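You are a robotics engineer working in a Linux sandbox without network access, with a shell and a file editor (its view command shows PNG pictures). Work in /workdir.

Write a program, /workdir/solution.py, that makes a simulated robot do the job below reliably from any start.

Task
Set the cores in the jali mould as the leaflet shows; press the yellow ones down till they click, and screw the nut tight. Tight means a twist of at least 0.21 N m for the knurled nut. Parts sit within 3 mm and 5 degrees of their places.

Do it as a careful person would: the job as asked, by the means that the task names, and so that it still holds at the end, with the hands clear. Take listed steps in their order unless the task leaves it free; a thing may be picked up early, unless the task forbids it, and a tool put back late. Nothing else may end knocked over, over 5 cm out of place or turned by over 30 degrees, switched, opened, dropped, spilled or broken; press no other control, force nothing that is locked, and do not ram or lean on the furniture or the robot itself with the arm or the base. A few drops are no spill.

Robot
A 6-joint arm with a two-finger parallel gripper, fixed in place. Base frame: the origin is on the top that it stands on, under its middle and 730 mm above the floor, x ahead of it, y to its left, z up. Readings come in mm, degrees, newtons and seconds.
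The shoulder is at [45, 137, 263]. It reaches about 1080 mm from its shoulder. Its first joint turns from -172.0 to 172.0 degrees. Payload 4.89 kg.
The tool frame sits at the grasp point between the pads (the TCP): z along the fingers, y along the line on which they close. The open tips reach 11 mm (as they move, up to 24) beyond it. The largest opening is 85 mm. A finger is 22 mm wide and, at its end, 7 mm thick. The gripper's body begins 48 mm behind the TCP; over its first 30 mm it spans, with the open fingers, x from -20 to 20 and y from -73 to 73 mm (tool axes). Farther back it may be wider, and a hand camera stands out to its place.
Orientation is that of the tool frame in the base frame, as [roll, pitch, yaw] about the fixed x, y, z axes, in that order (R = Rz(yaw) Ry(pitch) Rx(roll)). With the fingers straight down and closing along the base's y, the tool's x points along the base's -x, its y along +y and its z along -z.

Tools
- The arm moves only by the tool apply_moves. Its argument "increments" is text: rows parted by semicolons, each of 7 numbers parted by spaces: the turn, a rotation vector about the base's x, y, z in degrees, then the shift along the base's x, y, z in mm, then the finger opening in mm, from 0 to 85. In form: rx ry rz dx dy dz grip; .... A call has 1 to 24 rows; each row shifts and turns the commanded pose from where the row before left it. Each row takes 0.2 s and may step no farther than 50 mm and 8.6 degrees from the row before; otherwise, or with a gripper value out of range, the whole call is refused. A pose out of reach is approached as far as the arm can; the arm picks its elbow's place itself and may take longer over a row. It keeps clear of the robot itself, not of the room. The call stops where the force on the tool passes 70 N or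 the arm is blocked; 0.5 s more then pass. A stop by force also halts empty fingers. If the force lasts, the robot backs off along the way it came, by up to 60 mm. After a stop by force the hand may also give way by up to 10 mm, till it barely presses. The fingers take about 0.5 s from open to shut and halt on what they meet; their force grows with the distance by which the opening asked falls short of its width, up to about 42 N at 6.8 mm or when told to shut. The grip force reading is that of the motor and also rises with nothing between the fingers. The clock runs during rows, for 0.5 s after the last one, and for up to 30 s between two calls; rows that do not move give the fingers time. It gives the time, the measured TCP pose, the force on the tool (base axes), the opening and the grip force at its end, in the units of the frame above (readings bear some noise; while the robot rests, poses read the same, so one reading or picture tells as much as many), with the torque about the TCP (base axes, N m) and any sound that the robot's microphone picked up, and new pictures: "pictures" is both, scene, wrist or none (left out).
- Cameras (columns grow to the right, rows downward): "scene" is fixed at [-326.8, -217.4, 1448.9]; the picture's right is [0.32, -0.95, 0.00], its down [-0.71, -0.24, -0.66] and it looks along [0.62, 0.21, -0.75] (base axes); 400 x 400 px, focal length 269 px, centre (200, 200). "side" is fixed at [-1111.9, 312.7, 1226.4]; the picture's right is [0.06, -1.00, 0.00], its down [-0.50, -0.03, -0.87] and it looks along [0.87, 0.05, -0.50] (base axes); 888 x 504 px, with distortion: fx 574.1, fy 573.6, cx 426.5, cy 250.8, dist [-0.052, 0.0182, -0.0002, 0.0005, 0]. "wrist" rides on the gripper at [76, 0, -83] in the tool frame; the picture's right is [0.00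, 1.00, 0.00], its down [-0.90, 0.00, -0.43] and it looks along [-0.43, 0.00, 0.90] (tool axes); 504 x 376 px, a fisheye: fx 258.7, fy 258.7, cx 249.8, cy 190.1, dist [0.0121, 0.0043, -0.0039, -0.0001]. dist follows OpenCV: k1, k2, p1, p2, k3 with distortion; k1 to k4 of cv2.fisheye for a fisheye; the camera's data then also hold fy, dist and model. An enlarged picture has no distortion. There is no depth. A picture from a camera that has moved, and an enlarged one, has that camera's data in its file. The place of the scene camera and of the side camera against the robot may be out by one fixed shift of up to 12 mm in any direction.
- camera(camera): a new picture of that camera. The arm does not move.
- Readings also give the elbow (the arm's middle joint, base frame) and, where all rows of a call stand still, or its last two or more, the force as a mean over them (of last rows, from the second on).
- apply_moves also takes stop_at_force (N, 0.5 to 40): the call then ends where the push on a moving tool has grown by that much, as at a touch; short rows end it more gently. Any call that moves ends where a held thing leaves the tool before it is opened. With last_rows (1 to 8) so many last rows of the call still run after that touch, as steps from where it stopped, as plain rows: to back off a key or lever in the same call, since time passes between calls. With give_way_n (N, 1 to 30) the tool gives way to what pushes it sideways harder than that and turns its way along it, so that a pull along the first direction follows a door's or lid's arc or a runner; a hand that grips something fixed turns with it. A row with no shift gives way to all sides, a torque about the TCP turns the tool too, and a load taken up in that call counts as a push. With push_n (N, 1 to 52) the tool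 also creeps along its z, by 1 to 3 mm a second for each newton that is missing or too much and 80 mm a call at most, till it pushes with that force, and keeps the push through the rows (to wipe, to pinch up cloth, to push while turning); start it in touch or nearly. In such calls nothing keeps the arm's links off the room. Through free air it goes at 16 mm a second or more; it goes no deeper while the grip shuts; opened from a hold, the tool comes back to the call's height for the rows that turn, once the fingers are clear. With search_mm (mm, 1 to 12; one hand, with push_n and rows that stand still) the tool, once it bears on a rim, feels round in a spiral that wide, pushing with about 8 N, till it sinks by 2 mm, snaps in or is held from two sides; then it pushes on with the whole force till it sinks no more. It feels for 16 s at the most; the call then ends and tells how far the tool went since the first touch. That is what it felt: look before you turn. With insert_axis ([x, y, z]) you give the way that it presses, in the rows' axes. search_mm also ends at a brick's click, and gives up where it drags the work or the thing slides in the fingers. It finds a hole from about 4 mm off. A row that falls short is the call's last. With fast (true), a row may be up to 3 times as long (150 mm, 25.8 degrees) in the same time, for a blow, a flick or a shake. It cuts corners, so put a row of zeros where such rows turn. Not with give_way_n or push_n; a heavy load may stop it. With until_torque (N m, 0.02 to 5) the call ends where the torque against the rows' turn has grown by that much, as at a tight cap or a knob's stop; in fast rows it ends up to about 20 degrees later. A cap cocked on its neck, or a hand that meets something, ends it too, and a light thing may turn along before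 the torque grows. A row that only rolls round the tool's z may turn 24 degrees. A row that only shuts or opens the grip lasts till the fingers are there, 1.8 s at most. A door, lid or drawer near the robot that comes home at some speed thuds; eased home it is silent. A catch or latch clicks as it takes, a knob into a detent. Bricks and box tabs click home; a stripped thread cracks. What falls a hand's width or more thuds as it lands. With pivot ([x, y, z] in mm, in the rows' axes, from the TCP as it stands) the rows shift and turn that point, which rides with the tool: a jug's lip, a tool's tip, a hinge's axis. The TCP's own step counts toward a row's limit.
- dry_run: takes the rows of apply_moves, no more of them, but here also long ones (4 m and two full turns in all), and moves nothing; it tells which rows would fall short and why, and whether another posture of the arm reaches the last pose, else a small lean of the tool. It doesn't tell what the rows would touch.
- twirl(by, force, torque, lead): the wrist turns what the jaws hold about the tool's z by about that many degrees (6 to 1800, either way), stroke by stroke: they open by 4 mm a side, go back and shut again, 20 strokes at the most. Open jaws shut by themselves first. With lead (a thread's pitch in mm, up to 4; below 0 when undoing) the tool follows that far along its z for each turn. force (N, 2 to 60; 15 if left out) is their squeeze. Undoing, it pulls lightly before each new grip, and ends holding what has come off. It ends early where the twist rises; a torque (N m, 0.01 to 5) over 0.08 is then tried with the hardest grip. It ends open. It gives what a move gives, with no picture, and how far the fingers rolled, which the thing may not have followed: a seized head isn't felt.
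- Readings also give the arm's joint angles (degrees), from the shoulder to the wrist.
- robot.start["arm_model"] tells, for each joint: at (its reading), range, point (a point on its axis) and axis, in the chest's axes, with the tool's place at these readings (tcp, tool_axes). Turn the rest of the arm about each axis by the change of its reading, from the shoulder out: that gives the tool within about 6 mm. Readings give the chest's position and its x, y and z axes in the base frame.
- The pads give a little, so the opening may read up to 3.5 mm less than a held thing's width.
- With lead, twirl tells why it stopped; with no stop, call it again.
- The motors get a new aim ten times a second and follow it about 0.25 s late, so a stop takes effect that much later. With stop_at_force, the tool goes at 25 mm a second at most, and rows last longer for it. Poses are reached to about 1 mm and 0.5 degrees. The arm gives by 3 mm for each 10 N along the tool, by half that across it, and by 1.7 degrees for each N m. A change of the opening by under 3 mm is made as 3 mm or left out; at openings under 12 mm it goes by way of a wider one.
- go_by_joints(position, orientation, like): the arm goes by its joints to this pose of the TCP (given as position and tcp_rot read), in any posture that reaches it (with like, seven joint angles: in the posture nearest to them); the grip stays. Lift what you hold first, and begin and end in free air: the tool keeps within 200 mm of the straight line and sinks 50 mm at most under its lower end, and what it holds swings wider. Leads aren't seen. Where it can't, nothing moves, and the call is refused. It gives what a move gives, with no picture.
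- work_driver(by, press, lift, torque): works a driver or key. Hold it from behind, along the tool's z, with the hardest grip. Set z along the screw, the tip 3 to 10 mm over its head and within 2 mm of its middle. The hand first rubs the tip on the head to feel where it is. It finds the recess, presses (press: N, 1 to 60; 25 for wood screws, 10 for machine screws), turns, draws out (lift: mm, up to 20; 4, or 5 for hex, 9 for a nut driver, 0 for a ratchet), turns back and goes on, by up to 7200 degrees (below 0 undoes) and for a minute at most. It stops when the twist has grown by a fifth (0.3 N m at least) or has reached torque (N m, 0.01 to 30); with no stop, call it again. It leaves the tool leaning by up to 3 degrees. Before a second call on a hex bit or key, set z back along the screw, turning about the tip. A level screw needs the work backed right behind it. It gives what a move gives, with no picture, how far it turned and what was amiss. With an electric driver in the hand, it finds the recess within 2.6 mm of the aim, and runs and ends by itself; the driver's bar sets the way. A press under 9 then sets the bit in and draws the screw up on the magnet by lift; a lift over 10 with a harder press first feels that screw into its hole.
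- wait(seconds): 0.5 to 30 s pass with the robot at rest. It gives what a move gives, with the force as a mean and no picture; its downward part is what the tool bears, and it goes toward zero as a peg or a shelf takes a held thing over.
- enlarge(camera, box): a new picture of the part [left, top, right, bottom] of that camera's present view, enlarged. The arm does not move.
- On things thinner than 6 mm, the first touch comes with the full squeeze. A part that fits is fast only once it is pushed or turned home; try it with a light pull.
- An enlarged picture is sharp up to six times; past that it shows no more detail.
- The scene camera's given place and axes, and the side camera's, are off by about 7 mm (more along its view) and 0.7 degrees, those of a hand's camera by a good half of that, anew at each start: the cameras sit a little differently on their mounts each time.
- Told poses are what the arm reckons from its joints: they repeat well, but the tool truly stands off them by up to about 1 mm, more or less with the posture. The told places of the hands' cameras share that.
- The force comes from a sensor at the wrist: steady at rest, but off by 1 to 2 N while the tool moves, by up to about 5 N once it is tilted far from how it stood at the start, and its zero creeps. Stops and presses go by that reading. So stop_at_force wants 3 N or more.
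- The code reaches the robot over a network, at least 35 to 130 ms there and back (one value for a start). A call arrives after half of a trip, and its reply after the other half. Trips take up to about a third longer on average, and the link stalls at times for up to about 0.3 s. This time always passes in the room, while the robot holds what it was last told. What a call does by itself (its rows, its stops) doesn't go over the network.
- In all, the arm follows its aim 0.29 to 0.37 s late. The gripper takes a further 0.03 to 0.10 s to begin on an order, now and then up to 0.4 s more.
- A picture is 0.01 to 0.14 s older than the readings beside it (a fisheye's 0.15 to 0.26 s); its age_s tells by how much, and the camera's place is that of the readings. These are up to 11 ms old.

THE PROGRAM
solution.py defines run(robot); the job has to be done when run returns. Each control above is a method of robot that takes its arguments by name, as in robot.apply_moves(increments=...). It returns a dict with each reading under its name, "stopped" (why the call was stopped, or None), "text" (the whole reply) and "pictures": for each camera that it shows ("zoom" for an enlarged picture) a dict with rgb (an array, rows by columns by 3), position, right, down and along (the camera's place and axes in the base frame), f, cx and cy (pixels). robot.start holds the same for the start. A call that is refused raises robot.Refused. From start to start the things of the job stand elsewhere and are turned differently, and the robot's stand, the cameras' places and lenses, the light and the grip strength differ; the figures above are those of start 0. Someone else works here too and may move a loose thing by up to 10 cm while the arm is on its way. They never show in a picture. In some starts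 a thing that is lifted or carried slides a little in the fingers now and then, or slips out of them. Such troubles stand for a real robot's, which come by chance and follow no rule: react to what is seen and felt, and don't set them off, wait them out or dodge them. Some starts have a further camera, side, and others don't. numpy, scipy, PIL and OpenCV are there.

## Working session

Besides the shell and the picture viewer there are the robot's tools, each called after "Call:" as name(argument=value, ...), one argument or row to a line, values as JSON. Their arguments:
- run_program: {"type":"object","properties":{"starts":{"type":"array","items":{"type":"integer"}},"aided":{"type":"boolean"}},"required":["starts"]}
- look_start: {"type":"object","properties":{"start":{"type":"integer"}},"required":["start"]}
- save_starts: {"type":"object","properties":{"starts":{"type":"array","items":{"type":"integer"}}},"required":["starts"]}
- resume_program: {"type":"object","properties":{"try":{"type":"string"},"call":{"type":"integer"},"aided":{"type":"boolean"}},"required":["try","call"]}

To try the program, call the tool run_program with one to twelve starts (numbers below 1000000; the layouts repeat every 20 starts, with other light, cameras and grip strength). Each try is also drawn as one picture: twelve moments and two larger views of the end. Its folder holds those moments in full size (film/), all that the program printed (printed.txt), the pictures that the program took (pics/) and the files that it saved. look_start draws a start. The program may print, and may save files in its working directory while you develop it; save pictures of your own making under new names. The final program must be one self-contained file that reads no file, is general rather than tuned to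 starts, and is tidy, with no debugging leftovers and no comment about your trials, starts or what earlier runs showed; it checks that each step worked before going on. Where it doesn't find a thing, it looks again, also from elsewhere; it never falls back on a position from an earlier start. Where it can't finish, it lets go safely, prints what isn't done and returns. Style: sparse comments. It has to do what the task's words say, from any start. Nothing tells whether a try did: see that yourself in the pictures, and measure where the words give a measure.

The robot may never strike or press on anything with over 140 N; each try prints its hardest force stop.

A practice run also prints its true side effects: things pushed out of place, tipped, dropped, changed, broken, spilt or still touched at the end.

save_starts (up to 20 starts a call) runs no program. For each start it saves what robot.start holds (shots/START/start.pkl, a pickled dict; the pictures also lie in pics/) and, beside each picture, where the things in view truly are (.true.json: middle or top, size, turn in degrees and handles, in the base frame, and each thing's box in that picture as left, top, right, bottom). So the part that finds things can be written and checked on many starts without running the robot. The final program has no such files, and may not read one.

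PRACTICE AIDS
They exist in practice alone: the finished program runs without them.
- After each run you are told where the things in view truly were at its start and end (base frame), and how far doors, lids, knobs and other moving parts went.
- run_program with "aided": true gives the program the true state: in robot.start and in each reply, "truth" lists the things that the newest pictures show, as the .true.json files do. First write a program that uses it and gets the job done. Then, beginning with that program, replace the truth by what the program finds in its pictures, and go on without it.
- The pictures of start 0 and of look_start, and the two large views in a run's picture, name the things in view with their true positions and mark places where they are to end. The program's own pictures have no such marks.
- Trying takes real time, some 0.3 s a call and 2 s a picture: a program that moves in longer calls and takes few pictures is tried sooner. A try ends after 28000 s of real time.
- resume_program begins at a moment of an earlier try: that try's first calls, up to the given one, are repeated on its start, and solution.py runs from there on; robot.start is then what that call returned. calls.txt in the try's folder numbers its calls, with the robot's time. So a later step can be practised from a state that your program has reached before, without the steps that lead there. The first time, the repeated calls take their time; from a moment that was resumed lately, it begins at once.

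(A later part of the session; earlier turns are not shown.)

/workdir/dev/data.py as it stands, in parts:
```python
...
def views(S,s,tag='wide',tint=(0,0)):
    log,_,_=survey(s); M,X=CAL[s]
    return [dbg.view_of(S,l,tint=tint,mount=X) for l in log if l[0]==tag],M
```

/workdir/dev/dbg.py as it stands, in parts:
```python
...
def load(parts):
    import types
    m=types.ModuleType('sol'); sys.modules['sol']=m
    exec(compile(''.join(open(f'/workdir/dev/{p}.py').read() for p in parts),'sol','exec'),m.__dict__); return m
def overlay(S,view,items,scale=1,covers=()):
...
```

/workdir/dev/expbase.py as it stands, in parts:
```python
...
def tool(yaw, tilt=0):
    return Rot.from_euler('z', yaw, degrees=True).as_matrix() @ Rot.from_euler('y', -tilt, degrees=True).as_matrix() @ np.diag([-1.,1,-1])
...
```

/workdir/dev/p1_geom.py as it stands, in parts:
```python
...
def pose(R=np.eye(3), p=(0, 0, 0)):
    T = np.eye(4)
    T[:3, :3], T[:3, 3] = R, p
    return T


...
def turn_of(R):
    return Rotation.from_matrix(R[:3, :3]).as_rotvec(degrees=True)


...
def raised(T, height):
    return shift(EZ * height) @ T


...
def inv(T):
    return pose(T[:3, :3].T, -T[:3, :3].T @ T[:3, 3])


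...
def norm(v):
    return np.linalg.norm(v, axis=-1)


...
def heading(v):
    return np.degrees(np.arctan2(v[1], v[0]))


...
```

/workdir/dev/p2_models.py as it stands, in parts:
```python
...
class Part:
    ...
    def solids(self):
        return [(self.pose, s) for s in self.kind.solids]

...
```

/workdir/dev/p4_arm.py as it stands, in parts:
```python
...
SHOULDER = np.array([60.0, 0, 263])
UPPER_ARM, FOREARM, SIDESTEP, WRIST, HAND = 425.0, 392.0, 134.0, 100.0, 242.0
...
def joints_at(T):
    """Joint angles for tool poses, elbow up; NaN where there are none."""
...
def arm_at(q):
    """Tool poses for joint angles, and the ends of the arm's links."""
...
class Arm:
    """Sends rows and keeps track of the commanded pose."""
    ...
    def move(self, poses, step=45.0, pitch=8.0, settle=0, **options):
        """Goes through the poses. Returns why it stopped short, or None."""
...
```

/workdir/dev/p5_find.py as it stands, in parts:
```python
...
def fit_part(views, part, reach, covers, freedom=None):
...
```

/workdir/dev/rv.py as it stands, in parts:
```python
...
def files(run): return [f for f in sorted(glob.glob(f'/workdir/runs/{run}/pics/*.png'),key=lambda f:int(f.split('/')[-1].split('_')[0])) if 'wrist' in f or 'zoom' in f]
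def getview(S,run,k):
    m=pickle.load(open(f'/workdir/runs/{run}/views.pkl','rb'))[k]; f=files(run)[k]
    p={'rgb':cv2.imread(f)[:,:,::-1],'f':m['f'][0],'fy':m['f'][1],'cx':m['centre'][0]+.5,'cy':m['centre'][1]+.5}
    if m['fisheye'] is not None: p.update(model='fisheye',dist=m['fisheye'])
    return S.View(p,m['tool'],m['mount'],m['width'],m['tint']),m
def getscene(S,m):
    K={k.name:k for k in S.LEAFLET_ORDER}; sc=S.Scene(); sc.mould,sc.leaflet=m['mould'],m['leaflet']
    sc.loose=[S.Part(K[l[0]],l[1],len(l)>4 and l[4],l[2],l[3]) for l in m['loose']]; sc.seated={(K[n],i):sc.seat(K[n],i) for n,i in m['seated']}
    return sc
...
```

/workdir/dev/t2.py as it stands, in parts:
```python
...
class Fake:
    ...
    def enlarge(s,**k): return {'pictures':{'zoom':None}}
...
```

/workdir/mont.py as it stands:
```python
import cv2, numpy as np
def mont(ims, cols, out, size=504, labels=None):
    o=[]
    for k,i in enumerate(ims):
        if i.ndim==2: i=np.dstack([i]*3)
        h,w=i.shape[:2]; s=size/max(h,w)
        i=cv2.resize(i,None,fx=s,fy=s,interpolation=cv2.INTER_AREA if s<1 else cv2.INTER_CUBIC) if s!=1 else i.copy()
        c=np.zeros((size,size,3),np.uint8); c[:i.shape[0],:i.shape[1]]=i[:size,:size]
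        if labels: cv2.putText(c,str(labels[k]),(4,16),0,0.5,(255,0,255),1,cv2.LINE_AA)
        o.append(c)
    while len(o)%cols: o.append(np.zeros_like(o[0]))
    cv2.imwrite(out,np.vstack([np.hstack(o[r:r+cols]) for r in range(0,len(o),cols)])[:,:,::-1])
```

```bash
cd /workdir/runs; for s in 25 28 29 30; do echo == $s; grep -n -B2 -A3 TROUBLE 018_start$s/notes.txt | cut -c1-230; done
```

```text
== 25
4-  53.2 v14 examined centre core [ 279.71 -220.     20.8 ] ([ 279.39 -220.     20.8 ] 0.98) 48 16
5-  60.0 v15 there 0.38 (1.00 0.83) 8.52
6:  61.3 v15 TROUBLE the centre core has moved [ 282.  -221.1   35.7] 61.10
7-  67.4 v17 examined centre core [ 279.39 -220.     20.8 ] ([ 279.41 -219.58   20.8 ] 0.99) 26 16
8-  74.1 v18 there 0.73 (0.99 0.92) 7.64
9:  75.5 v18 TROUBLE the centre core has moved [ 282.1 -220.8   68.4] 39.30
10-  85.2 v20 examined centre core [ 279.41 -219.58   20.8 ] ([ 278.57 -219.01   20.8 ] 0.96) 48 16
11-  91.7 v21 there 0.88 (1.00 0.99) 3.52
12:  93.0 v21 TROUBLE the centre core has moved [ 279.8 -220.9   36. ] 61.10
13-  99.2 v23 examined centre core [ 278.57 -219.01   20.8 ] ([ 278.36 -219.14   20.8 ] 0.98) 26 16
14- 105.8 v24 there 0.96 (0.99 0.97) 1.95
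15- 107.3 v24 gripped 25.10 26 [-0.39  0.31  0.37] [-0.48 -0.1   0.81]
--
19- 126.4 v29 examined centre core [ 199.66 -459.91   20.8 ] ([ 199.84 -460.2    20.8 ] 0.97) 48 16
20- 132.7 v30 there 0.74 (1.00 0.98) 6.26
21: 134.0 v30 TROUBLE the centre core has moved [ 199.7 -460.3   33.5] 61.70
22- 140.4 v32 examined centre core [ 199.84 -460.2    20.8 ] ([ 199.41 -460.28   20.8 ] 0.97) 48 16
23- 146.7 v33 there 0.67 (1.00 0.96) 12.46
24: 148.0 v33 TROUBLE the centre core has moved [ 199.5 -460.2   33.1] 61.70
25- 154.3 v35 examined centre core [ 199.41 -460.28   20.8 ] ([ 199.44 -460.49   20.8 ] 0.96) 48 16
26- 160.6 v36 there 0.90 (1.00 0.92) 11.32
27: 161.9 v36 TROUBLE the centre core has moved [ 199.5 -460.4   33.2] 61.70
28- 168.3 v38 examined centre core [ 199.44 -460.49   20.8 ] ([ 199.64 -460.93   20.8 ] 0.97) 48 16
29- 174.6 v39 there 0.74 (1.00 0.90) 17.72
30: 176.0 v39 TROUBLE the centre core has moved [ 199.7 -460.8   33.3] 61.70
31- 182.3 v41 examined centre core [ 199.64 -460.93   20.8 ] ([ 199.77 -461.2    20.8 ] 0.95) 48 16
32- 188.5 v42 there 0.69 (1.00 0.91) 7.52
33: 190.5 v42 TROUBLE the centre core has moved [ 199.8 -460.9   33.6] 61.10
34- 195.9 v44 examined centre core [ 199.77 -461.2    20.8 ] ([ 199.75 -461.28   20.8 ] 0.97) 26 16
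35- 202.2 v45 there 0.96 (0.99 0.93) 1.63
36- 203.7 v45 gripped 26.10 26 [ 0.05 -0.12  0.4 ] [ 0.21 -0.49  0.52]
--
50- 243.2 v56 shut 1.00 [-0.08 -0.04  0.  ] [0. 0. 1.]
51- 247.1 v56   REPLY None | stopped in row 5: the held thing left the tool; the commanded pose is now the measured one | [ 347.7 -504.3  105.4] 0.00
52: 247.1 v56 TROUBLE the knurled nut slipped out [ 347.7 -504.3  105.4] 0.00
53- 256.9 v59 examined knurled nut [ 277.63 -546.85    8.  ] ([ 277.71 -546.89    8.  ] 0.96) 29 16
54- 263.0 v60 there 0.97 (0.89 1.00) 0.68
55- 264.5 v60 gripped 28.70 29 [-0.21 -0.01 -0.28] [ 0.01 -0.43  0.34]
--
94- 540.5 v88 examined yellow core [ 913.71 -222.93   12.  ] ([ 913.8  -222.81   12.  ] 0.91) 24 16
95- 546.8 v89 there 0.00 (1.00 0.00) 7.28
96: 548.1 v89 TROUBLE the yellow core has moved [ 903.2 -214.3   27.2] 37.60
97- 559.4 v90 examined yellow core [ 913.8  -222.81   12.  ] None 24 16
98- 568.8 v93 examined yellow core [ 940.34 -159.57   12.  ] ([ 940.39 -159.46   12.  ] 0.93) 24 16
99- 574.9 v94 there 0.61 (1.00 0.89) 0.60
--
162- 829.3 v145 shut 0.80 [0.22 0.3  0.  ] [ 0.    0.   -0.66]
163- 831.2 v145   REPLY None | stopped in row 7: the held thing left the tool; the commanded pose is now the measured one | [ 713.3 -260.5  136.7] 0.00
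164: 831.2 v145 TROUBLE the petal core slipped out [ 713.3 -260.5  136.7] 0.00
165- 838.9 v148 examined petal core [ 718.62 -251.22   23.2 ] ([ 719.09 -251.16   23.2 ] 0.94) 14 16
166- 844.9 v149 there 0.72 (0.87 0.95) 0.32
167- 846.4 v149 gripped 13.90 14 [ 0.31 -0.14  0.42] [ 0.31 -0.29  0.41]
--
204- 963.5 v182 shut 0.92 [ 0.21 -0.02  0.  ] [ 0.    0.   -0.88]
205- 965.2 v182   REPLY None | stopped in row 6: the held thing left the tool; the commanded pose is now the measured one | [ 265.8 -385.6  136.7] 0.00
206: 965.2 v182 TROUBLE the fan core slipped out [ 265.8 -385.6  136.7] 0.00
207- 973.1 v185 examined fan core [ 233.3  -311.26   23.2 ] ([ 232.94 -310.42   23.2 ] 0.92) 14 16
208- 979.1 v186 there 0.82 (0.84 0.94) 0.56
209- 980.6 v186 gripped 13.90 14 [-0.14  0.32 -0.08] [ 0.2  -0.41  0.43]
--
237-1074.5 v211 shut 0.62 [ 0.46 -0.56  0.  ] [ 0.   -0.47  0.  ]
238-1084.3 v212 grip fan core 0.98 True [-0.    0.36 -0.2 ] [ 0.09  0.02 -4.29]
239:1084.3 v213 TROUBLE the fan core cannot go where it was meant to [ 266.5 -462.1  133.1] 13.50
240-1089.5 v214 grip fan core 0.98 False [0.   0.02 0.15] [-0.05 -0.   -0.23]
241-1097.4 v215 stood -0.41 [-0.34 -2.03  4.8 ]
242-1104.2 v217 examined fan core [ 200.16 -460.44   23.2 ] ([ 199.75 -460.59   23.2 ] 0.97) 14 16
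--
245-1111.6 v219 shut 0.87 [0.01 0.3  0.  ] [0.   0.   0.03]
246-1115.8 v219   REPLY None | stopped in row 5: the held thing left the tool; the commanded pose is now the measured one | [ 351.6 -395.6  137.9] 0.00
247:1115.8 v219 TROUBLE the fan core slipped out [ 351.6 -395.6  137.9] 0.00
248-1125.1 v222 examined fan core [ 282.07 -386.22   16.  ] ([ 282.07 -386.34   16.  ] 0.87) 14 16
249-1131.5 v223 there 0.69 (1.00 0.94) 0.67
250-1133.0 v223 gripped 13.90 14 [-0.05 -0.06 -0.53] [-0.74  2.29 -2.35]
== 28
39- 338.8 v44 grip yellow core 0.98 False [-0.   -0.08  0.05] [ 1.04 -0.   -0.02]
40- 346.6 v45   REPLY None | stopped in row 11: the arm was blocked (forearm on something outside); the commanded pose is now the measured one | [ 749.3 -239.1   78.3] 14.10
41: 346.6 v45 TROUBLE stopped in row 11: the arm was blocked (forearm on something outside); the commanded pose is now the measured one [ 749.3 -239.1   78.3] 14.10
42- 350.6 v46 grip yellow core 0.96 False [-0.   -0.19  0.07] [ 1.11 -0.   -0.02]
43- 358.5 v47   REPLY None | stopped in row 12: the arm was blocked (forearm on something outside); the commanded pose is now the measured one | [ 749.1 -239.3   78.7] 14.10
44: 358.5 v47 TROUBLE stopped in row 12: the arm was blocked (forearm on something outside); the commanded pose is now the measured one [ 749.1 -239.3   78.7] 14.10
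45- 362.5 v48 grip yellow core 0.98 False [ 0.   -0.37  0.1 ] [ 1.01 -0.   -0.02]
46- 370.4 v49   REPLY None | stopped in row 12: the arm was blocked (forearm on something outside); the commanded pose is now the measured one | [ 749.1 -238.4   77.3] 14.10
47: 370.4 v49 TROUBLE stopped in row 12: the arm was blocked (forearm on something outside); the commanded pose is now the measured one [ 749.1 -238.4   77.3] 14.10
48- 381.8 v49   REPLY None | stopped in row 13: the arm was blocked (forearm on something outside); the commanded pose is now the measured one | [ 749.9 -238.8   78.8] 14.10
49- 383.8 v50 grip yellow core 0.98 False [-0.   -0.43  0.2 ] [ 1.34 -0.   -0.02]
50- 391.6 v51   REPLY None | stopped in row 11: the arm was blocked (forearm on something outside); the commanded pose is now the measured one | [ 749.3 -238.8   78.9] 14.10
51: 391.6 v51 TROUBLE stopped in row 11: the arm was blocked (forearm on something outside); the commanded pose is now the measured one [ 749.3 -238.8   78.9] 14.10
52- 402.6 v51   REPLY None | stopped in row 11: the arm was blocked (forearm on something outside); the commanded pose is now the measured one | [ 749.  -238.5   79.6] 14.10
53- 404.7 v52 grip yellow core 0.93 False [-0.   -0.51  0.26] [ 1.41 -0.   -0.03]
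54- 412.6 v53   REPLY None | stopped in row 12: the arm was blocked (forearm on something outside); the commanded pose is now the measured one | [ 749.3 -239.1   79. ] 14.10
55: 412.6 v53 TROUBLE stopped in row 12: the arm was blocked (forearm on something outside); the commanded pose is now the measured one [ 749.3 -239.1   79. ] 14.10
56- 423.7 v53   REPLY None | stopped in row 11: the arm was blocked (forearm on something outside); the commanded pose is now the measured one | [ 749.  -238.2   79.7] 14.10
57- 425.8 v54 grip yellow core 0.87 True [ 0.   -0.57  0.28] [ 1.51 -0.   -0.03]
58- 433.0 v55   REPLY None | stopped in row 8: the arm was blocked (forearm on something outside); the commanded pose is now the measured one | [ 749.6 -237.    83.2] 14.10
59: 433.0 v55 TROUBLE stopped in row 8: the arm was blocked (forearm on something outside); the commanded pose is now the measured one [ 749.6 -237.    83.2] 14.10
60- 443.8 v55   REPLY None | stopped in row 8: the arm was blocked (forearm on something outside); the commanded pose is now the measured one | [ 748.6 -235.3   83. ] 14.10
61- 446.2 v56 grip yellow core 0.89 False [-0.   -0.1   0.02] [ 0.65 -0.   -0.01]
62- 454.1 v57 stood -0.14 [-0.77  0.23 -0.8 ]
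== 29
7-  57.2 v16 shut 0.94 [-0.09 -0.    0.  ] [ 0.    0.   -2.97]
8-  58.7 v16   REPLY None | stopped in row 5: the held thing left the tool; the commanded pose is now the measured one | [497.8   0.5 102.8] 0.00
9:  58.7 v16 TROUBLE the centre core slipped out [497.8   0.5 102.8] 0.00
10-  90.8 v21 study [497.8   0.5  30. ] 150 4
11-  90.8 v21 studied [('knurled nut', array([450.3, 134. ,   7.9]), array([-0.01,  0.01,  1.  ]), 0.7)]
12-  99.0 v23 examined centre core [499.92  -1.74  20.8 ] ([499.85  -1.42  20.8 ] 0.95) 48 16
--
26- 139.8 v33 examined knurled nut [450.35 133.96   7.85] ([450.35 133.96   7.85] 0.70) 29 16
27- 145.0 v34 there 0.98 (1.00 1.00) 3.04
28: 146.2 v34 TROUBLE the knurled nut has moved [450.5 134.5  27.6] 44.60
29- 152.3 v36 there 0.99 (1.00 0.98) 2.99
30- 152.3 v36 examined knurled nut [450.35 133.96   7.85] ([450.35 133.96   7.85] 0.70) 29 16
31- 157.6 v37 there 0.98 (1.00 0.96) 3.09
32: 158.8 v37 TROUBLE the knurled nut has moved [450.3 134.7  27.5] 44.60
33- 164.9 v39 there 0.98 (1.00 0.96) 2.90
34- 164.9 v39 examined knurled nut [450.35 133.96   7.85] ([450.35 133.96   7.85] 0.70) 29 16
35- 170.3 v40 there 0.98 (1.00 1.00) 3.27
36: 171.5 v40 TROUBLE the knurled nut has moved [450.  134.6  27.3] 44.60
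37- 177.5 v42 there 0.96 (1.00 0.98) 2.92
38- 177.5 v42 examined knurled nut [450.35 133.96   7.85] ([450.35 133.96   7.85] 0.70) 29 16
39- 182.8 v43 there 0.96 (1.00 0.98) 3.46
40: 184.0 v43 TROUBLE the knurled nut has moved [450.2 134.5  27.1] 44.60
41- 190.1 v45 there 0.98 (1.00 0.98) 2.84
42- 190.1 v45 examined knurled nut [450.35 133.96   7.85] ([450.35 133.96   7.85] 0.70) 29 16
43- 195.4 v46 there 0.98 (1.00 1.00) 3.27
44: 196.6 v46 TROUBLE the knurled nut has moved [449.9 134.4  27. ] 44.60
45- 202.7 v48 there 0.96 (1.00 0.98) 2.71
46- 202.7 v48 examined knurled nut [450.35 133.96   7.85] ([450.35 133.96   7.85] 0.70) 29 16
47- 208.0 v49 there 0.97 (1.00 1.00) 2.83
--
49- 209.4 v50 shut 0.70 [0. 0. 0.] [0. 0. 0.]
50- 211.5 v50   REPLY None | stopped in row 8: the held thing left the tool; the commanded pose is now the measured one | [449.7 134.1  56.2] 0.00
51: 212.9 v50 TROUBLE the knurled nut slipped out [449.7 134.1  56.2] 42.80
52- 221.8 v53 examined knurled nut [448.48 135.14   8.  ] ([448.43 134.99   8.  ] 0.96) 29 16
53- 227.6 v54 there 1.00 (1.00 1.00) 0.21
54- 229.0 v54 gripped 28.10 29 [-0.23 -0.09 -0.18] [ 0.36  0.18 -0.21]
== 30
13- 106.9 v27 examined knurled nut [ 412.92 -200.14    8.  ] ([ 413.02 -200.31    8.  ] 0.97) 29 16
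14- 113.2 v28 there 0.00 (1.00 0.00) 2.04
15: 114.5 v28 TROUBLE the knurled nut has moved [ 412.9 -200.    27.4] 42.00
16- 120.9 v29 examined knurled nut [ 413.02 -200.31    8.  ] None 29 16
17- 123.4 v31 examined knurled nut [ 406.64 -135.58    8.  ] ([ 406.75 -136.      8.  ] 0.97) 29 16
18- 129.4 v32 there 0.99 (1.00 1.00) 0.14
```

```bash
cd /workdir/runs; head -30 018_start29/notes.txt | cut -c1-200; echo; sed -n 28,42p 018_start28/notes.txt | cut -c1-200; sed -n 58,75p 018_start28/notes.txt | cut -c1-200; cat ../dev/rv.py; grep -n "blocked" 018_start28/calls.txt | head -3 | cut -c1-400
```

```text
   0.0 v1 sighted 0.99 [ 499.85 -277.57    2.74]
  20.8 v9 leaflet 0.94 624.97 [ 337.   -442.52    0.  ]
  35.9 v12 mould [ 501.76 -276.14    0.08] 44.98 0.93 7
  49.7 v14 examined centre core [498.26   0.13  20.8 ] ([498.31   0.12  20.8 ] 0.95) 48 16
  55.6 v15 there 0.95 (1.00 0.92) 0.95
  57.2 v15 gripped 46.40 48 [-0.51  0.28  0.38] [-0.4   0.11  0.41]
  57.2 v16 shut 0.94 [-0.09 -0.    0.  ] [ 0.    0.   -2.97]
  58.7 v16   REPLY None | stopped in row 5: the held thing left the tool; the commanded pose is now the measured one | [497.8   0.5 102.8] 0.00
  58.7 v16 TROUBLE the centre core slipped out [497.8   0.5 102.8] 0.00
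  90.8 v21 study [497.8   0.5  30. ] 150 4
  90.8 v21 studied [('knurled nut', array([450.3, 134. ,   7.9]), array([-0.01,  0.01,  1.  ]), 0.7)]
  99.0 v23 examined centre core [499.92  -1.74  20.8 ] ([499.85  -1.42  20.8 ] 0.95) 48 16
 105.0 v24 there 0.98 (1.00 0.96) 0.55
 107.0 v24 gripped 46.80 48 [0.05 0.42 0.38] [-0.3   0.34  0.24]
 107.0 v25 shut 0.95 [ 0.12 -0.04  0.  ] [ 0.    0.   -0.14]
 112.3 v26 grip centre core 0.94 False [ 0.   -0.03 -0.03] [-0.1   0.06 -0.  ]
 112.3 v27 mouldcheck 0.93 1253.59 (0.51 0.02)
 115.4 v28 grip centre core 0.92 False [ 0.   -0.05 -0.03] [-0.08  0.05 -0.  ]
 120.5 v29 grip centre core 0.95 False [-0.   -0.01  0.  ] [-0.15  0.09  0.  ]
 120.5 v29 insert True 51.72 [-0.    0.13] [-0.13  0.15 -0.95]
 120.5 v30 mouldcheck 0.94 1151.45 (0.48 0.03)
 130.3 v30   REPLY None | stopped in row 3: it sank and bears again, or is held from two sides; the commanded pose is now the measured one | [ 503.4 -275.    37.7] 46.80
 132.6 v30 insert True -0.28 [1.28 0.79] [-0.06 -0.05 -0.06]
 135.9 v31 seated centre core 0.95 [0.9  1.06 0.04] 0.18
 139.8 v33 there 0.99 (1.00 1.00) 2.90
 139.8 v33 examined knurled nut [450.35 133.96   7.85] ([450.35 133.96   7.85] 0.70) 29 16
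 145.0 v34 there 0.98 (1.00 1.00) 3.04
 146.2 v34 TROUBLE the knurled nut has moved [450.5 134.5  27.6] 44.60
 152.3 v36 there 0.99 (1.00 0.98) 2.99
 152.3 v36 examined knurled nut [450.35 133.96   7.85] ([450.35 133.96   7.85] 0.70) 29 16

 204.4 v37 nut 0.93 [0.56 0.33 4.3 ] 3.76
 267.2 v37 twirl [ 549.7 -339.6   86.1] None 900.00 41.90
 267.2 v38 nut 1.00 [0.28 0.84 1.32] 1.32
 305.9 v38   REPLY None | the twist at the wrist rose to the torque asked for | [ 549.5 -339.3   84.5] 41.90
 305.9 v38 twirl [ 549.5 -339.3   84.5] the twist at the wrist rose to the torque asked for 324.00 41.90
 305.9 v39 nut 0.84 [-0.18  1.33  0.2 ] -0.71
 314.1 v39 tighten [0.42 0.38 0.45 0.51] 28.50
 321.0 v41 examined yellow core [ 771.02 -278.94   12.  ] ([ 770.98 -279.14   12.  ] 0.98) 14 16
 327.2 v42 there 0.96 (1.00 1.00) 0.38
 328.7 v42 gripped 14.10 14 [-0.13 -0.14 -0.23] [ 0.31 -0.51 -1.12]
 328.7 v43 shut 0.99 [ 0.35 -0.62  0.  ] [ 0.   -1.04 -0.  ]
 338.8 v44 grip yellow core 0.98 False [-0.   -0.08  0.05] [ 1.04 -0.   -0.02]
 346.6 v45   REPLY None | stopped in row 11: the arm was blocked (forearm on something outside); the commanded pose is now the measured one | [ 749.3 -239.1   78.3] 14.10
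 346.6 v45 TROUBLE stopped in row 11: the arm was blocked (forearm on something outside); the commanded pose is now the measured one [ 749.3 -239.1   78.3] 14.10
 350.6 v46 grip yellow core 0.96 False [-0.   -0.19  0.07] [ 1.11 -0.   -0.02]
 433.0 v55   REPLY None | stopped in row 8: the arm was blocked (forearm on something outside); the commanded pose is now the measured one | [ 749.6 -237.    83.2] 14.10
 433.0 v55 TROUBLE stopped in row 8: the arm was blocked (forearm on something outside); the commanded pose is now the measured one [ 749.6 -237.    83.2] 14.10
 443.8 v55   REPLY None | stopped in row 8: the arm was blocked (forearm on something outside); the commanded pose is now the measured one | [ 748.6 -235.3   83. ] 14.10
 446.2 v56 grip yellow core 0.89 False [-0.   -0.1   0.02] [ 0.65 -0.   -0.01]
 454.1 v57 stood -0.14 [-0.77  0.23 -0.8 ]
 461.6 v59 examined yellow core [ 679.29 -140.25   23.2 ] ([ 679.6  -140.21   23.2 ] 0.95) 14 16
 467.8 v60 there 0.93 (1.00 1.00) 0.95
 469.2 v60 gripped 14.10 14 [0.3  0.01 0.22] [-0.41  0.09  0.74]
 469.2 v61 shut 0.93 [-0.1  -0.26  0.  ] [0.   0.   2.45]
 474.1 v62 grip yellow core 1.00 False [-0.   -0.1   0.17] [ 0.09 -0.   -0.  ]
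 474.1 v63 mouldcheck 0.95 1259.55 (0.96 0.05)
 478.6 v64 grip yellow core 0.99 False [-0.   -0.08  0.13] [ 0.16 -0.01 -0.  ]
 483.9 v64 insert True 1.55 [ 0.02 -0.06] [0.13 0.19 0.77]
 485.8 v64 press [-2.43  2.58 14.49] -0.60 False
 487.3 v64   REPLY snap | None | [ 550.5 -287.1   70.8] 14.10
 487.3 v64 press [-4.95  4.39 20.28] -1.40 True
 492.2 v65 seated yellow core 0.96 [-0.24  0.95 -0.04] 0.06
 499.6 v67 examined yellow core [ 856.63 -203.84   12.  ] ([ 856.53 -203.68   12.  ] 0.99) 24 16
from dbg import *
import glob, json
def files(run): return [f for f in sorted(glob.glob(f'/workdir/runs/{run}/pics/*.png'),key=lambda f:int(f.split('/')[-1].split('_')[0])) if 'wrist' in f or 'zoom' in f]
def getview(S,run,k):
    m=pickle.load(open(f'/workdir/runs/{run}/views.pkl','rb'))[k]; f=files(run)[k]
    p={'rgb':cv2.imread(f)[:,:,::-1],'f':m['f'][0],'fy':m['f'][1],'cx':m['centre'][0]+.5,'cy':m['centre'][1]+.5}
    if m['fisheye'] is not None: p.update(model='fisheye',dist=m['fisheye'])
    return S.View(p,m['tool'],m['mount'],m['width'],m['tint']),m
def getscene(S,m):
    K={k.name:k for k in S.LEAFLET_ORDER}; sc=S.Scene(); sc.mould,sc.leaflet=m['mould'],m['leaflet']
    sc.loose=[S.Part(K[l[0]],l[1],len(l)>4 and l[4],l[2],l[3]) for l in m['loose']]; sc.seated={(K[n],i):sc.seat(K[n],i) for n,i in m['seated']}
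    return sc
if __name__=='__main__':
    run=sys.argv[1]; fs=files(run); ks=list(map(int,sys.argv[2:]))
    mont([cv2.imread(fs[k])[:,:,::-1] for k in ks],min(4,len(ks)),'/workdir/m.png',420,ks)
```

```bash
cd /workdir/dev; python rv.py 018_start28 43 44 45 46; cat > t27.py <<'E'
from rv import *
S=load(['p1_geom','p2_models','p3_vision','p4_arm','p5_find','p6_scene','p7_plan'])
run='018_start28'
for k in (43,44,45,46):
    v,m=getview(S,run,k); T=v.tool; q=S.joints_at(T); print(k,T[:3,3],'z',T[:3,2],'x',T[:3,0],q)
T=T.copy(); T[:3,3]=[749.3,-239.1,78.3]; q=S.joints_at(T); print(q)
for a,b,r,c in S.arm_at(q)[1]: print(a,b,r)
print(m['mould'][:3,3], m['leaflet'][:3,3])
E
python t27.py; sed -n 1,400p ../runs/018_start28/calls.txt | awk '$0 ~ /34[0-9]\./' | cut -c1-300
```

```text
43 [ 748.2 -245.7  134.3] z [ 0.55 -0.67 -0.5 ] x [-0.33  0.37 -0.87] [-22.35  51.25 104.82 213.04 114.28  14.06]
44 [ 748.2 -245.7  134.3] z [ 0.55 -0.67 -0.5 ] x [-0.33  0.37 -0.87] [-22.35  51.25 104.81 213.04 114.28  14.06]
45 [ 748.5 -245.8  134.2] z [ 0.55 -0.67 -0.5 ] x [-0.33  0.37 -0.87] [-22.33  51.2  104.74 212.69 114.36  13.97]
46 [ 748.5 -245.8  134.2] z [ 0.55 -0.67 -0.5 ] x [-0.33  0.37 -0.87] [-22.33  51.2  104.74 212.7  114.36  13.96]
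[-21.64  58.37 102.45 217.42 114.93  14.38]
[110.9  128.27 263.  ] [447.25  -5.19 485.88] 62
[447.25  -5.19 485.88] [ 396.36 -133.46  485.88] 64
[ 396.36 -133.46  485.88] [ 516.06 -180.95  115.64] 46
[ 512.37 -190.25  115.64] [565.48 -56.4  115.64] 46
[557.8  -53.36 103.11] [616.65 -76.71 199.12] 46
[608.43 -66.64 206.6 ] [ 649.54 -116.97  169.16] 46
[ 549.87 -340.12   -0.04] [ 475.16 -572.33    0.  ]
112 340.1 s apply_moves
113 343.1 s apply_moves
114 346.6 s apply_moves
115 348.7 s apply_moves
```

View /workdir/runs/018_start28/film.png

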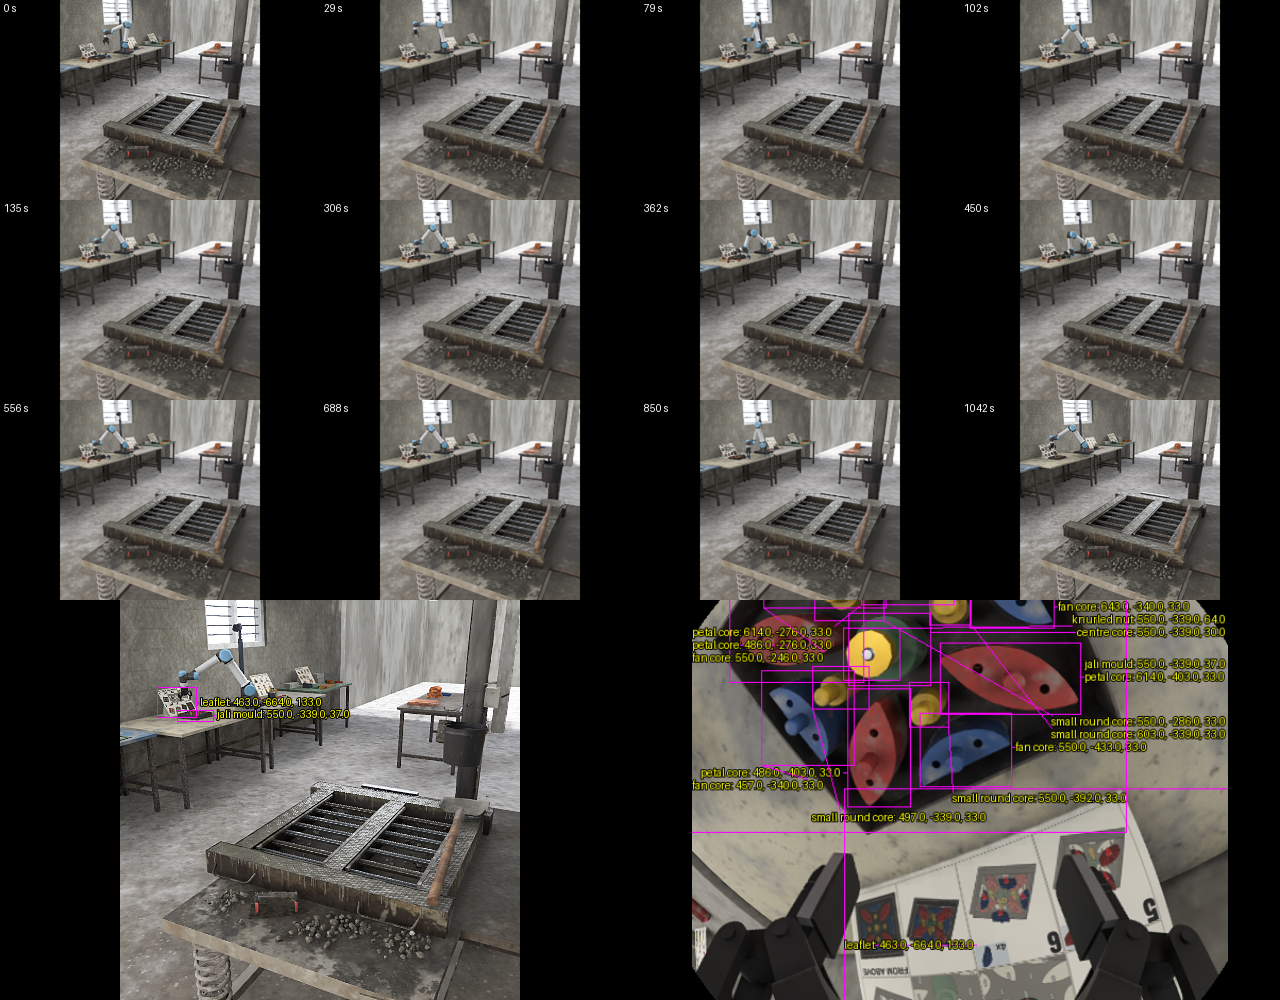

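```bash
cd /workdir; cat > solution.py <<'E'
import numpy as np
def run(robot):
    s=robot.start
    print(s['text'][:900])
    for c in ('scene','side'):
        try:
            p=robot.camera(camera=c)['pictures'][c]
            v=np.array([560,-170,90])-np.array(p['position']); u=[v@p['right']/(v@p['along'])*p['f']+p['cx'],v@p['down']/(v@p['along'])*p['f']+p['cy']]
            h=260/(v@p['along'])*p['f']
            robot.enlarge(camera=c,box=[int(u[0]-h),int(u[1]-h),int(u[0]+h),int(u[1]+h)])
        except Exception as e: print(c,e)
E
```

```text
(no output)
```

Call:
resume_program(
  try="018_start28",
  call=114,
)

```text
start 28: the program ran to its end; ended at 347 s after 4 calls; force stops 0; side effects: jm dot3 is still touched; picture: runs/019_start28/film.png
truly, at the start (base frame, mm): petal core middle [766.0, -119.0, 29.0], turned -106.0 degrees; petal core middle [767.0, -365.0, 29.0], turned -169.0 degrees; petal core middle [959.0, -214.0, 29.0], turned -152.0 degrees; petal core middle [747.0, -526.0, 29.0], turned 91.0 degrees; fan core middle [322.0, -224.0, 29.0], turned 130.0 degrees; fan core middle [458.0, -98.0, 29.0], turned 45.0 degrees; fan core middle [305.0, -389.0, 29.0], turned 161.0 degrees; fan core middle [322.0, -463.0, 29.0], turned -27.0 degrees; centre core middle [142.0, -449.0, 26.0], turned -71.0 degrees; small round core middle [899.0, -413.0, 12.0], turned 125.0 degrees; small round core middle [765.0, -282.0, 12.0], turned -157.0 degrees; small round core middle [856.0, -198.0, 12.0], turned 94.0 degrees; knurled nut middle [354.0, -140.0, 8.0], turned -132.0 degrees; jali mould middle [550.0, -340.0, 37.0], turned 180.0 degrees
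truly, at the end (base frame, mm): petal core middle [766.0, -119.0, 29.0], turned -106.0 degrees; petal core middle [767.0, -365.0, 29.0], turned -169.0 degrees; petal core middle [959.0, -214.0, 29.0], turned -152.0 degrees; petal core middle [747.0, -526.0, 29.0], turned 91.0 degrees; fan core middle [322.0, -224.0, 29.0], turned 130.0 degrees; fan core middle [458.0, -98.0, 29.0], turned 45.0 degrees; fan core middle [305.0, -389.0, 29.0], turned 161.0 degrees; fan core middle [322.0, -463.0, 29.0], turned -27.0 degrees; centre core middle [549.0, -339.0, 30.0], turned -23.0 degrees; small round core middle [874.0, -489.0, 12.0], turned 154.0 degrees; small round core middle [899.0, -413.0, 12.0], turned 125.0 degrees; small round core middle [761.0, -253.0, 44.0], turned 130.0 degrees; small round core middle [856.0, -198.0, 12.0], turned 94.0 degrees; knurled nut middle [549.0, -339.0, 64.0], turned -163.0 degrees; jali mould middle [549.0, -339.0, 37.0], turned 180.0 degrees
t: 346.6
position: [749.4, -239.0, 78.3]
tcp_rot: [-178.8, 60.5, 130.9]
wrist_force: [-0.9, 0.6, -1.3]
torque: [-0.2, -0.11, 0.03]
grip_width: 14.1
finger_force: 28.8
joint angles: [-21.7, 58.6, 0.0, 102.5, 218.2, 114.8, 14.5]
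elbow: [400.0, -127.9, 484.0]
joints allow a turn about the tool's z of: [160.0, -190.0]
the forearm leant on something, up to 82 N
chest position: [-0.0, -0.1, 262.9]
chest axes: [[1.0, 0.0, 0.0], [0.0, 1.0, 0.0], [0.0, 0.0, 1.0]]
hardest press of base, trunk or arm so far: 82 N
stops so far: 1
stopped in row 11: the arm was blocked (forearm on something outside); the commanded pose is now the measured one
```

```bash
cd /workdir; ls runs/019_start28/pics; python - <<'E'
import cv2,glob
from mont import mont
fs=sorted(glob.glob('runs/019_start28/pics/*zoom*.png'))
mont([cv2.imread(f)[:,:,::-1] for f in fs],len(fs),'/workdir/m.png',700,list(range(len(fs))))
E
```

```text
138_scene.json
138_scene.png
139_zoom.json
139_zoom.png
140_side.json
140_side.png
141_zoom.json
141_zoom.png
```

View /workdir/m.png

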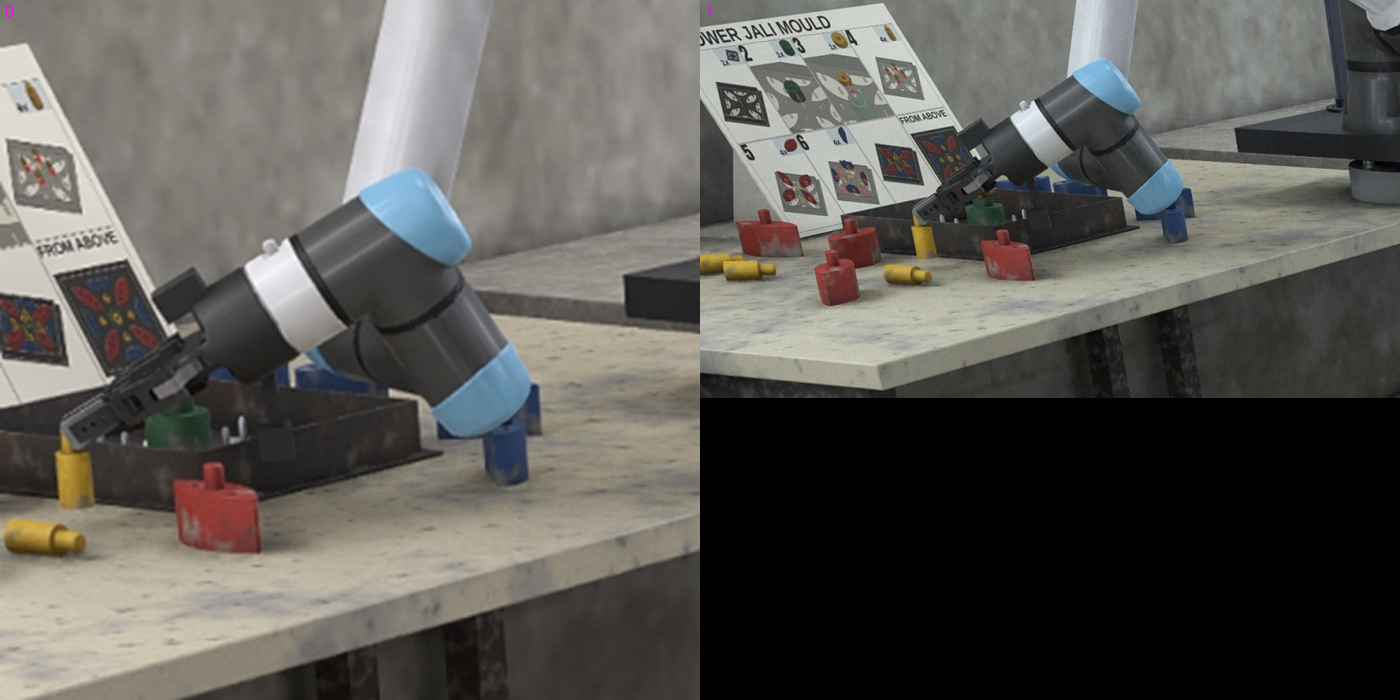

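```bash
cd /workdir/dev; cat > e8.py <<'E'

def note(*a): pass
np.set_printoptions(precision=1, suppress=True, linewidth=200)
def run(robot):
    arm=Arm(robot); arm.opening=0
    arm.move([raised(arm.aim,160)],20,settle=1)
    def probe(name,wrist_xy,q4link,q5):
        # joints for a wrist place, link elevation and q5
        def q_of(z):
            P=np.array([*wrist_xy,z])-SHOULDER; a,b=norm(P[:2]),P[2]
            q3=np.arccos((a*a+b*b-UPPER_ARM**2-FOREARM**2)/(2*UPPER_ARM*FOREARM)); q2=np.arctan2(a,b)-np.arctan2(FOREARM*np.sin(q3),UPPER_ARM+FOREARM*np.cos(q3))
            return np.array([heading(P),np.degrees(q2),np.degrees(q3),np.degrees(q2+q3)+q4link,q5,0])
        q0=joints_at(arm.aim)
        print(name,q_of(200))
        arm.move(list(arm_at(np.linspace(q0,q_of(220),12))[0][1:]),30,settle=2)
        arm.move([arm_at(q_of(130))[0]],10,settle=2)
        st=arm.move([arm_at(q_of(z))[0] for z in range(128,24,-2)],3)
        q=np.delete(arm.reply['joint angles'],2)
        print('  ',st and st[:70],'tool',arm.tool[:3,3],'q',q)
        for a,b,r,c in arm_at(q)[1][2:]: print('     ',a,b)
        print('   ',[l for l in arm.reply['text'].split('\n') if 'leant' in l])
        arm.move([raised(arm.aim,150)],20,settle=1)
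    probe('wrist only',(600,-100),88,90)
    probe('wrist only 2',(600,-100),75,90)
E
cat p1_geom.py p2_models.py p3_vision.py p4_arm.py e8.py > ../solution.py
```

```text
(no output)
```

Call:
resume_program(
  try="018_start28",
  call=114,
)

```text
start 28: the program ran to its end; ended at 385 s after 11 calls; force stops 0; side effects: none; picture: runs/020_start28/film.png
truly, at the start (base frame, mm): petal core middle [766.0, -119.0, 29.0], turned -106.0 degrees; petal core middle [767.0, -365.0, 29.0], turned -169.0 degrees; petal core middle [959.0, -214.0, 29.0], turned -152.0 degrees; petal core middle [747.0, -526.0, 29.0], turned 91.0 degrees; fan core middle [322.0, -224.0, 29.0], turned 130.0 degrees; fan core middle [458.0, -98.0, 29.0], turned 45.0 degrees; fan core middle [305.0, -389.0, 29.0], turned 161.0 degrees; fan core middle [322.0, -463.0, 29.0], turned -27.0 degrees; centre core middle [142.0, -449.0, 26.0], turned -71.0 degrees; small round core middle [899.0, -413.0, 12.0], turned 125.0 degrees; small round core middle [765.0, -282.0, 12.0], turned -157.0 degrees; small round core middle [856.0, -198.0, 12.0], turned 94.0 degrees; knurled nut middle [354.0, -140.0, 8.0], turned -132.0 degrees; jali mould middle [550.0, -340.0, 37.0], turned 180.0 degrees
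truly, at the end (base frame, mm): petal core middle [766.0, -119.0, 29.0], turned -106.0 degrees; petal core middle [767.0, -365.0, 29.0], turned -169.0 degrees; petal core middle [959.0, -214.0, 29.0], turned -152.0 degrees; petal core middle [747.0, -526.0, 29.0], turned 91.0 degrees; fan core middle [458.0, -98.0, 29.0], turned 45.0 degrees; centre core middle [549.0, -339.0, 30.0], turned -23.0 degrees; small round core middle [899.0, -413.0, 12.0], turned 125.0 degrees; small round core middle [856.0, -198.0, 12.0], turned 94.0 degrees
wrist only [-10.5  51.6  94.9 234.5  90.    0. ]
   stopped in row 12: the arm was blocked (forearm on something outside); tool [866.2 -12.7 173.3] q [-10.5  65.8  89.7 243.9  90.1   0.1]
      [441.2 -70.6 437.2] [ 601.  -100.3   80.5]
      [ 599.2 -110.1   80.5] [625.4  31.5  80.5]
      [625.   31.6  65.5] [628.2  31.  180.5]
      [613.4  33.7 180.9] [687.1  19.9 178.8]
    ['the forearm leant on something, up to 78 N']
wrist only 2 [-10.5  51.6  94.9 221.5  90.    0. ]
   stopped in row 12: the arm was blocked (forearm on something outside); tool [880.2 -15.1 116.4] q [-10.4  65.8  89.7 231.   90.1   0.1]
      [441.3 -70.  437.2] [601.2 -99.3  80.5]
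      [ 599.4 -109.2   80.5] [625.4  32.5  80.5]
      [621.7  33.2  66. ] [650.   28.  177.3]
      [635.7  30.6 181.1] [707.1  17.4 162.3]
    ['the forearm leant on something, up to 76 N']
```

```bash
cd /workdir/dev; python - <<'E'
import pickle,numpy as np
from collections import Counter
V=pickle.load(open('../runs/018_start29/views.pkl','rb'))
for k in range(11,24): m=V[k]; print(k,m['t'],m['fisheye'] is not None,m['tool'][:3,3].round(),dict(Counter(l[0][0] for l in m['loose'])),[(l[1][:3,3].round(),round(l[2],2),round(l[3],2)) for l in m['loose'] if l[0][0] in 'kc'])
E
python rv.py 018_start29 12 16 17 21; cp /workdir/m.png /workdir/m1.png; cat > t27.py <<'E'
from rv import *
S=load(['p1_geom','p2_models','p3_vision','p4_arm','p5_find','p6_scene','p7_plan'])
run='018_start25'; ims=[]
for k in (14,17,29,35):
    v,m=getview(S,run,k); sc=getscene(S,m); p=[p for p in sc.loose if p.kind is S.CENTRE][0]
    q=S.fit_part([v],p,3,sc.solids(p)); print(k,q.quality,q.pose[:3,3]-p.pose[:3,3],S.turn_of(S.inv(p.pose)@q.pose))
    ims.append(overlay(S,v,[(p.kind,p.pose)]))
mont(ims,4,'/workdir/m.png',420,[14,17,29,35])
E
python t27.py
```

```text
11 35.9 False [ 475. -284.  155.] {} []
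12 49.7 True [498.  -2. 103.] {'p': 4, 'f': 4, 'c': 1, 'y': 4, 'k': 1} [(array([498.,  -1.,   0.]), np.float64(0.97), np.float64(1.91)), (array([450., 133.,   0.]), np.float64(0.92), np.float64(2.17))]
13 49.7 False [498.  -2. 103.] {'p': 4, 'f': 4, 'c': 1, 'y': 4, 'k': 1} [(array([498.,   0.,   0.]), np.float64(0.89), np.float64(0.69)), (array([450., 133.,   0.]), np.float64(0.0), np.float64(2.17))]
14 55.6 False [498.   0.  34.] {'p': 4, 'f': 4, 'y': 4, 'k': 1, 'c': 1} [(array([450., 133.,   0.]), np.float64(0.0), np.float64(2.17)), (array([498.,   0.,   0.]), np.float64(0.95), np.float64(0.19))]
15 57.2 False [498.   0.  34.] {'p': 4, 'f': 4, 'y': 4, 'k': 1, 'c': 1} [(array([450., 133.,   0.]), np.float64(0.0), np.float64(2.17)), (array([498.,   0.,   0.]), np.float64(0.95), np.float64(0.19))]
16 63.7 True [503.  12. 268.] {'p': 4, 'f': 4, 'y': 4, 'k': 1} [(array([450., 133.,   0.]), np.float64(0.0), np.float64(2.17))]
17 72.5 False [ 498. -167.  240.] {'p': 4, 'f': 4, 'y': 4, 'c': 1} [(array([499.,  -2.,   0.]), np.float64(0.96), np.float64(1.39))]
18 76.0 False [670.  26. 235.] {'p': 4, 'f': 4, 'y': 4, 'c': 1} [(array([499.,  -2.,   0.]), np.float64(0.96), np.float64(1.39))]
19 85.2 False [496. 168. 240.] {'p': 4, 'f': 4, 'y': 4, 'c': 1} [(array([499.,  -2.,   0.]), np.float64(0.96), np.float64(1.39))]
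20 90.8 False [437. -80. 278.] {'p': 4, 'f': 4, 'y': 4, 'c': 1} [(array([499.,  -2.,   0.]), np.float64(0.96), np.float64(1.39))]
21 99.0 True [498.  -2. 104.] {'p': 4, 'f': 4, 'y': 4, 'c': 1, 'k': 1} [(array([499.,  -2.,   0.]), np.float64(0.96), np.float64(1.39)), (array([450., 134.,  -0.]), np.float64(0.7), np.float64(0.44))]
22 99.0 False [498.  -2. 104.] {'p': 4, 'f': 4, 'y': 4, 'c': 1, 'k': 1} [(array([500.,  -2.,   0.]), np.float64(0.96), np.float64(0.7)), (array([450., 134.,  -0.]), np.float64(0.7), np.float64(0.44))]
23 105.0 False [500.  -1.  34.] {'p': 4, 'f': 4, 'y': 4, 'k': 1, 'c': 1} [(array([450., 134.,  -0.]), np.float64(0.7), np.float64(0.44)), (array([500.,  -1.,   0.]), np.float64(0.95), np.float64(0.19))]
14 0.2411707487886556 [0.31 0.6  0.  ] [ 0.    0.   26.47]
17 0.41615914264098863 [ 2.66 -1.44  0.  ] [  0.     0.   -36.84]
29 0.21255406963648077 [ 0.33 -1.62  0.  ] [ 0.    0.   -5.39]
35 0.22086579698983513 [ 0.92 -0.74  0.  ] [ 0.    0.   27.73]
```

View /workdir/m.png

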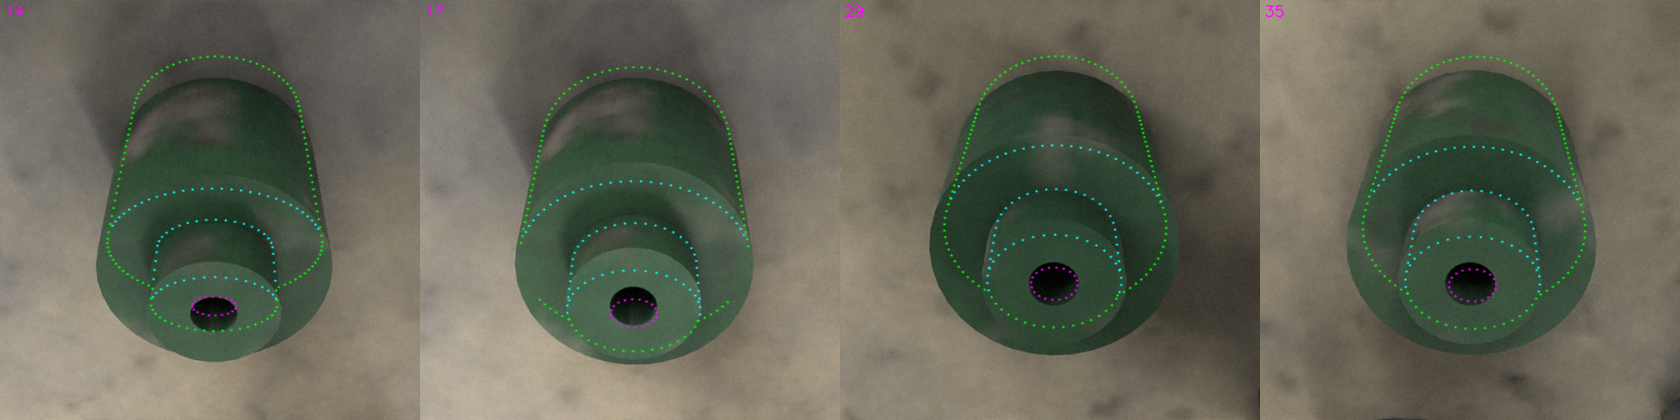

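View /workdir/m1.png

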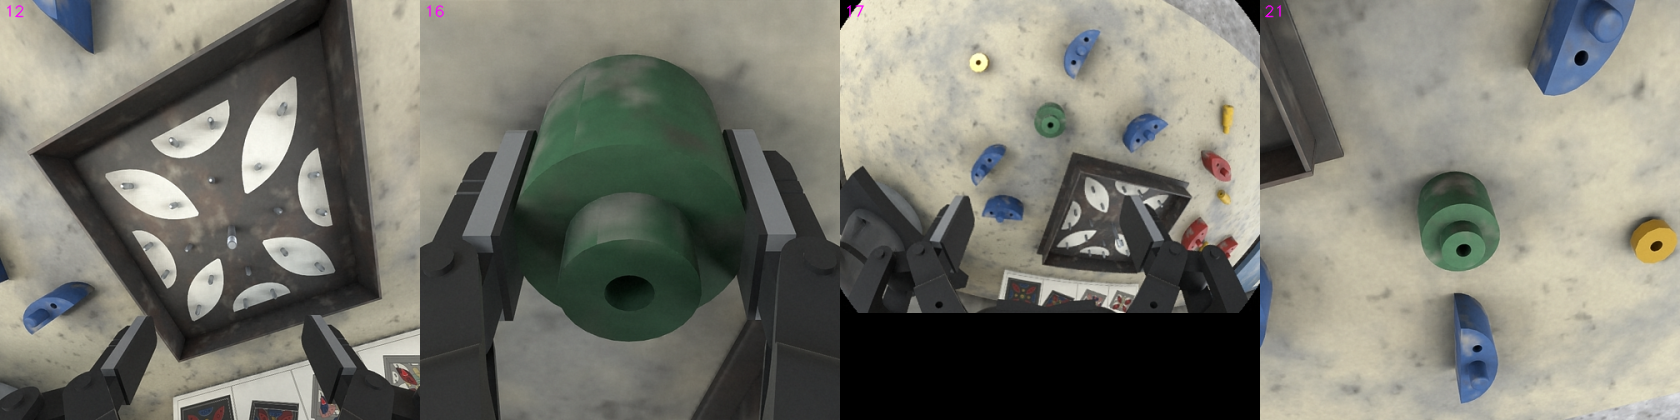

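```bash
cd /workdir/dev; sed -i "s/if 'wrist' in f or 'zoom' in f\]/if 'wrist' in f or 'zoom' in f][1:]/" rv.py; python t27.py; python - <<'E'
from rv import *
im=cv2.imread(files('018_start29')[16])[:,:,::-1]; print(im[70:82,160:174].reshape(-1,3)[::9])
E
```

```text
14 0.37851938271663405 [ 0.8  -0.56  0.  ] [  0.     0.   -13.19]
17 0.7332692849833199 [ 0.76 -0.18  0.  ] [ 0.    0.   12.48]
29 0.7389801467245275 [-0.15  0.39  0.  ] [0.   0.   9.62]
35 0.898693363008587 [-0.26  0.18  0.  ] [  0.     0.   -17.47]
[[255 255 202]
 [255 255 209]
 [255 255 196]
 [255 255 208]
 [235 226 168]
 [201 187 135]
 [255 253 200]
 [ 76  55  14]
 [255 253 204]
 [255 253 196]
 [ 66  42   0]
 [255 255 188]
 [255 254 191]
 [219 206 139]
 [253 252 179]
 [255 255 187]
 [255 255 183]
 [255 255 189]
 [253 253 180]]
```

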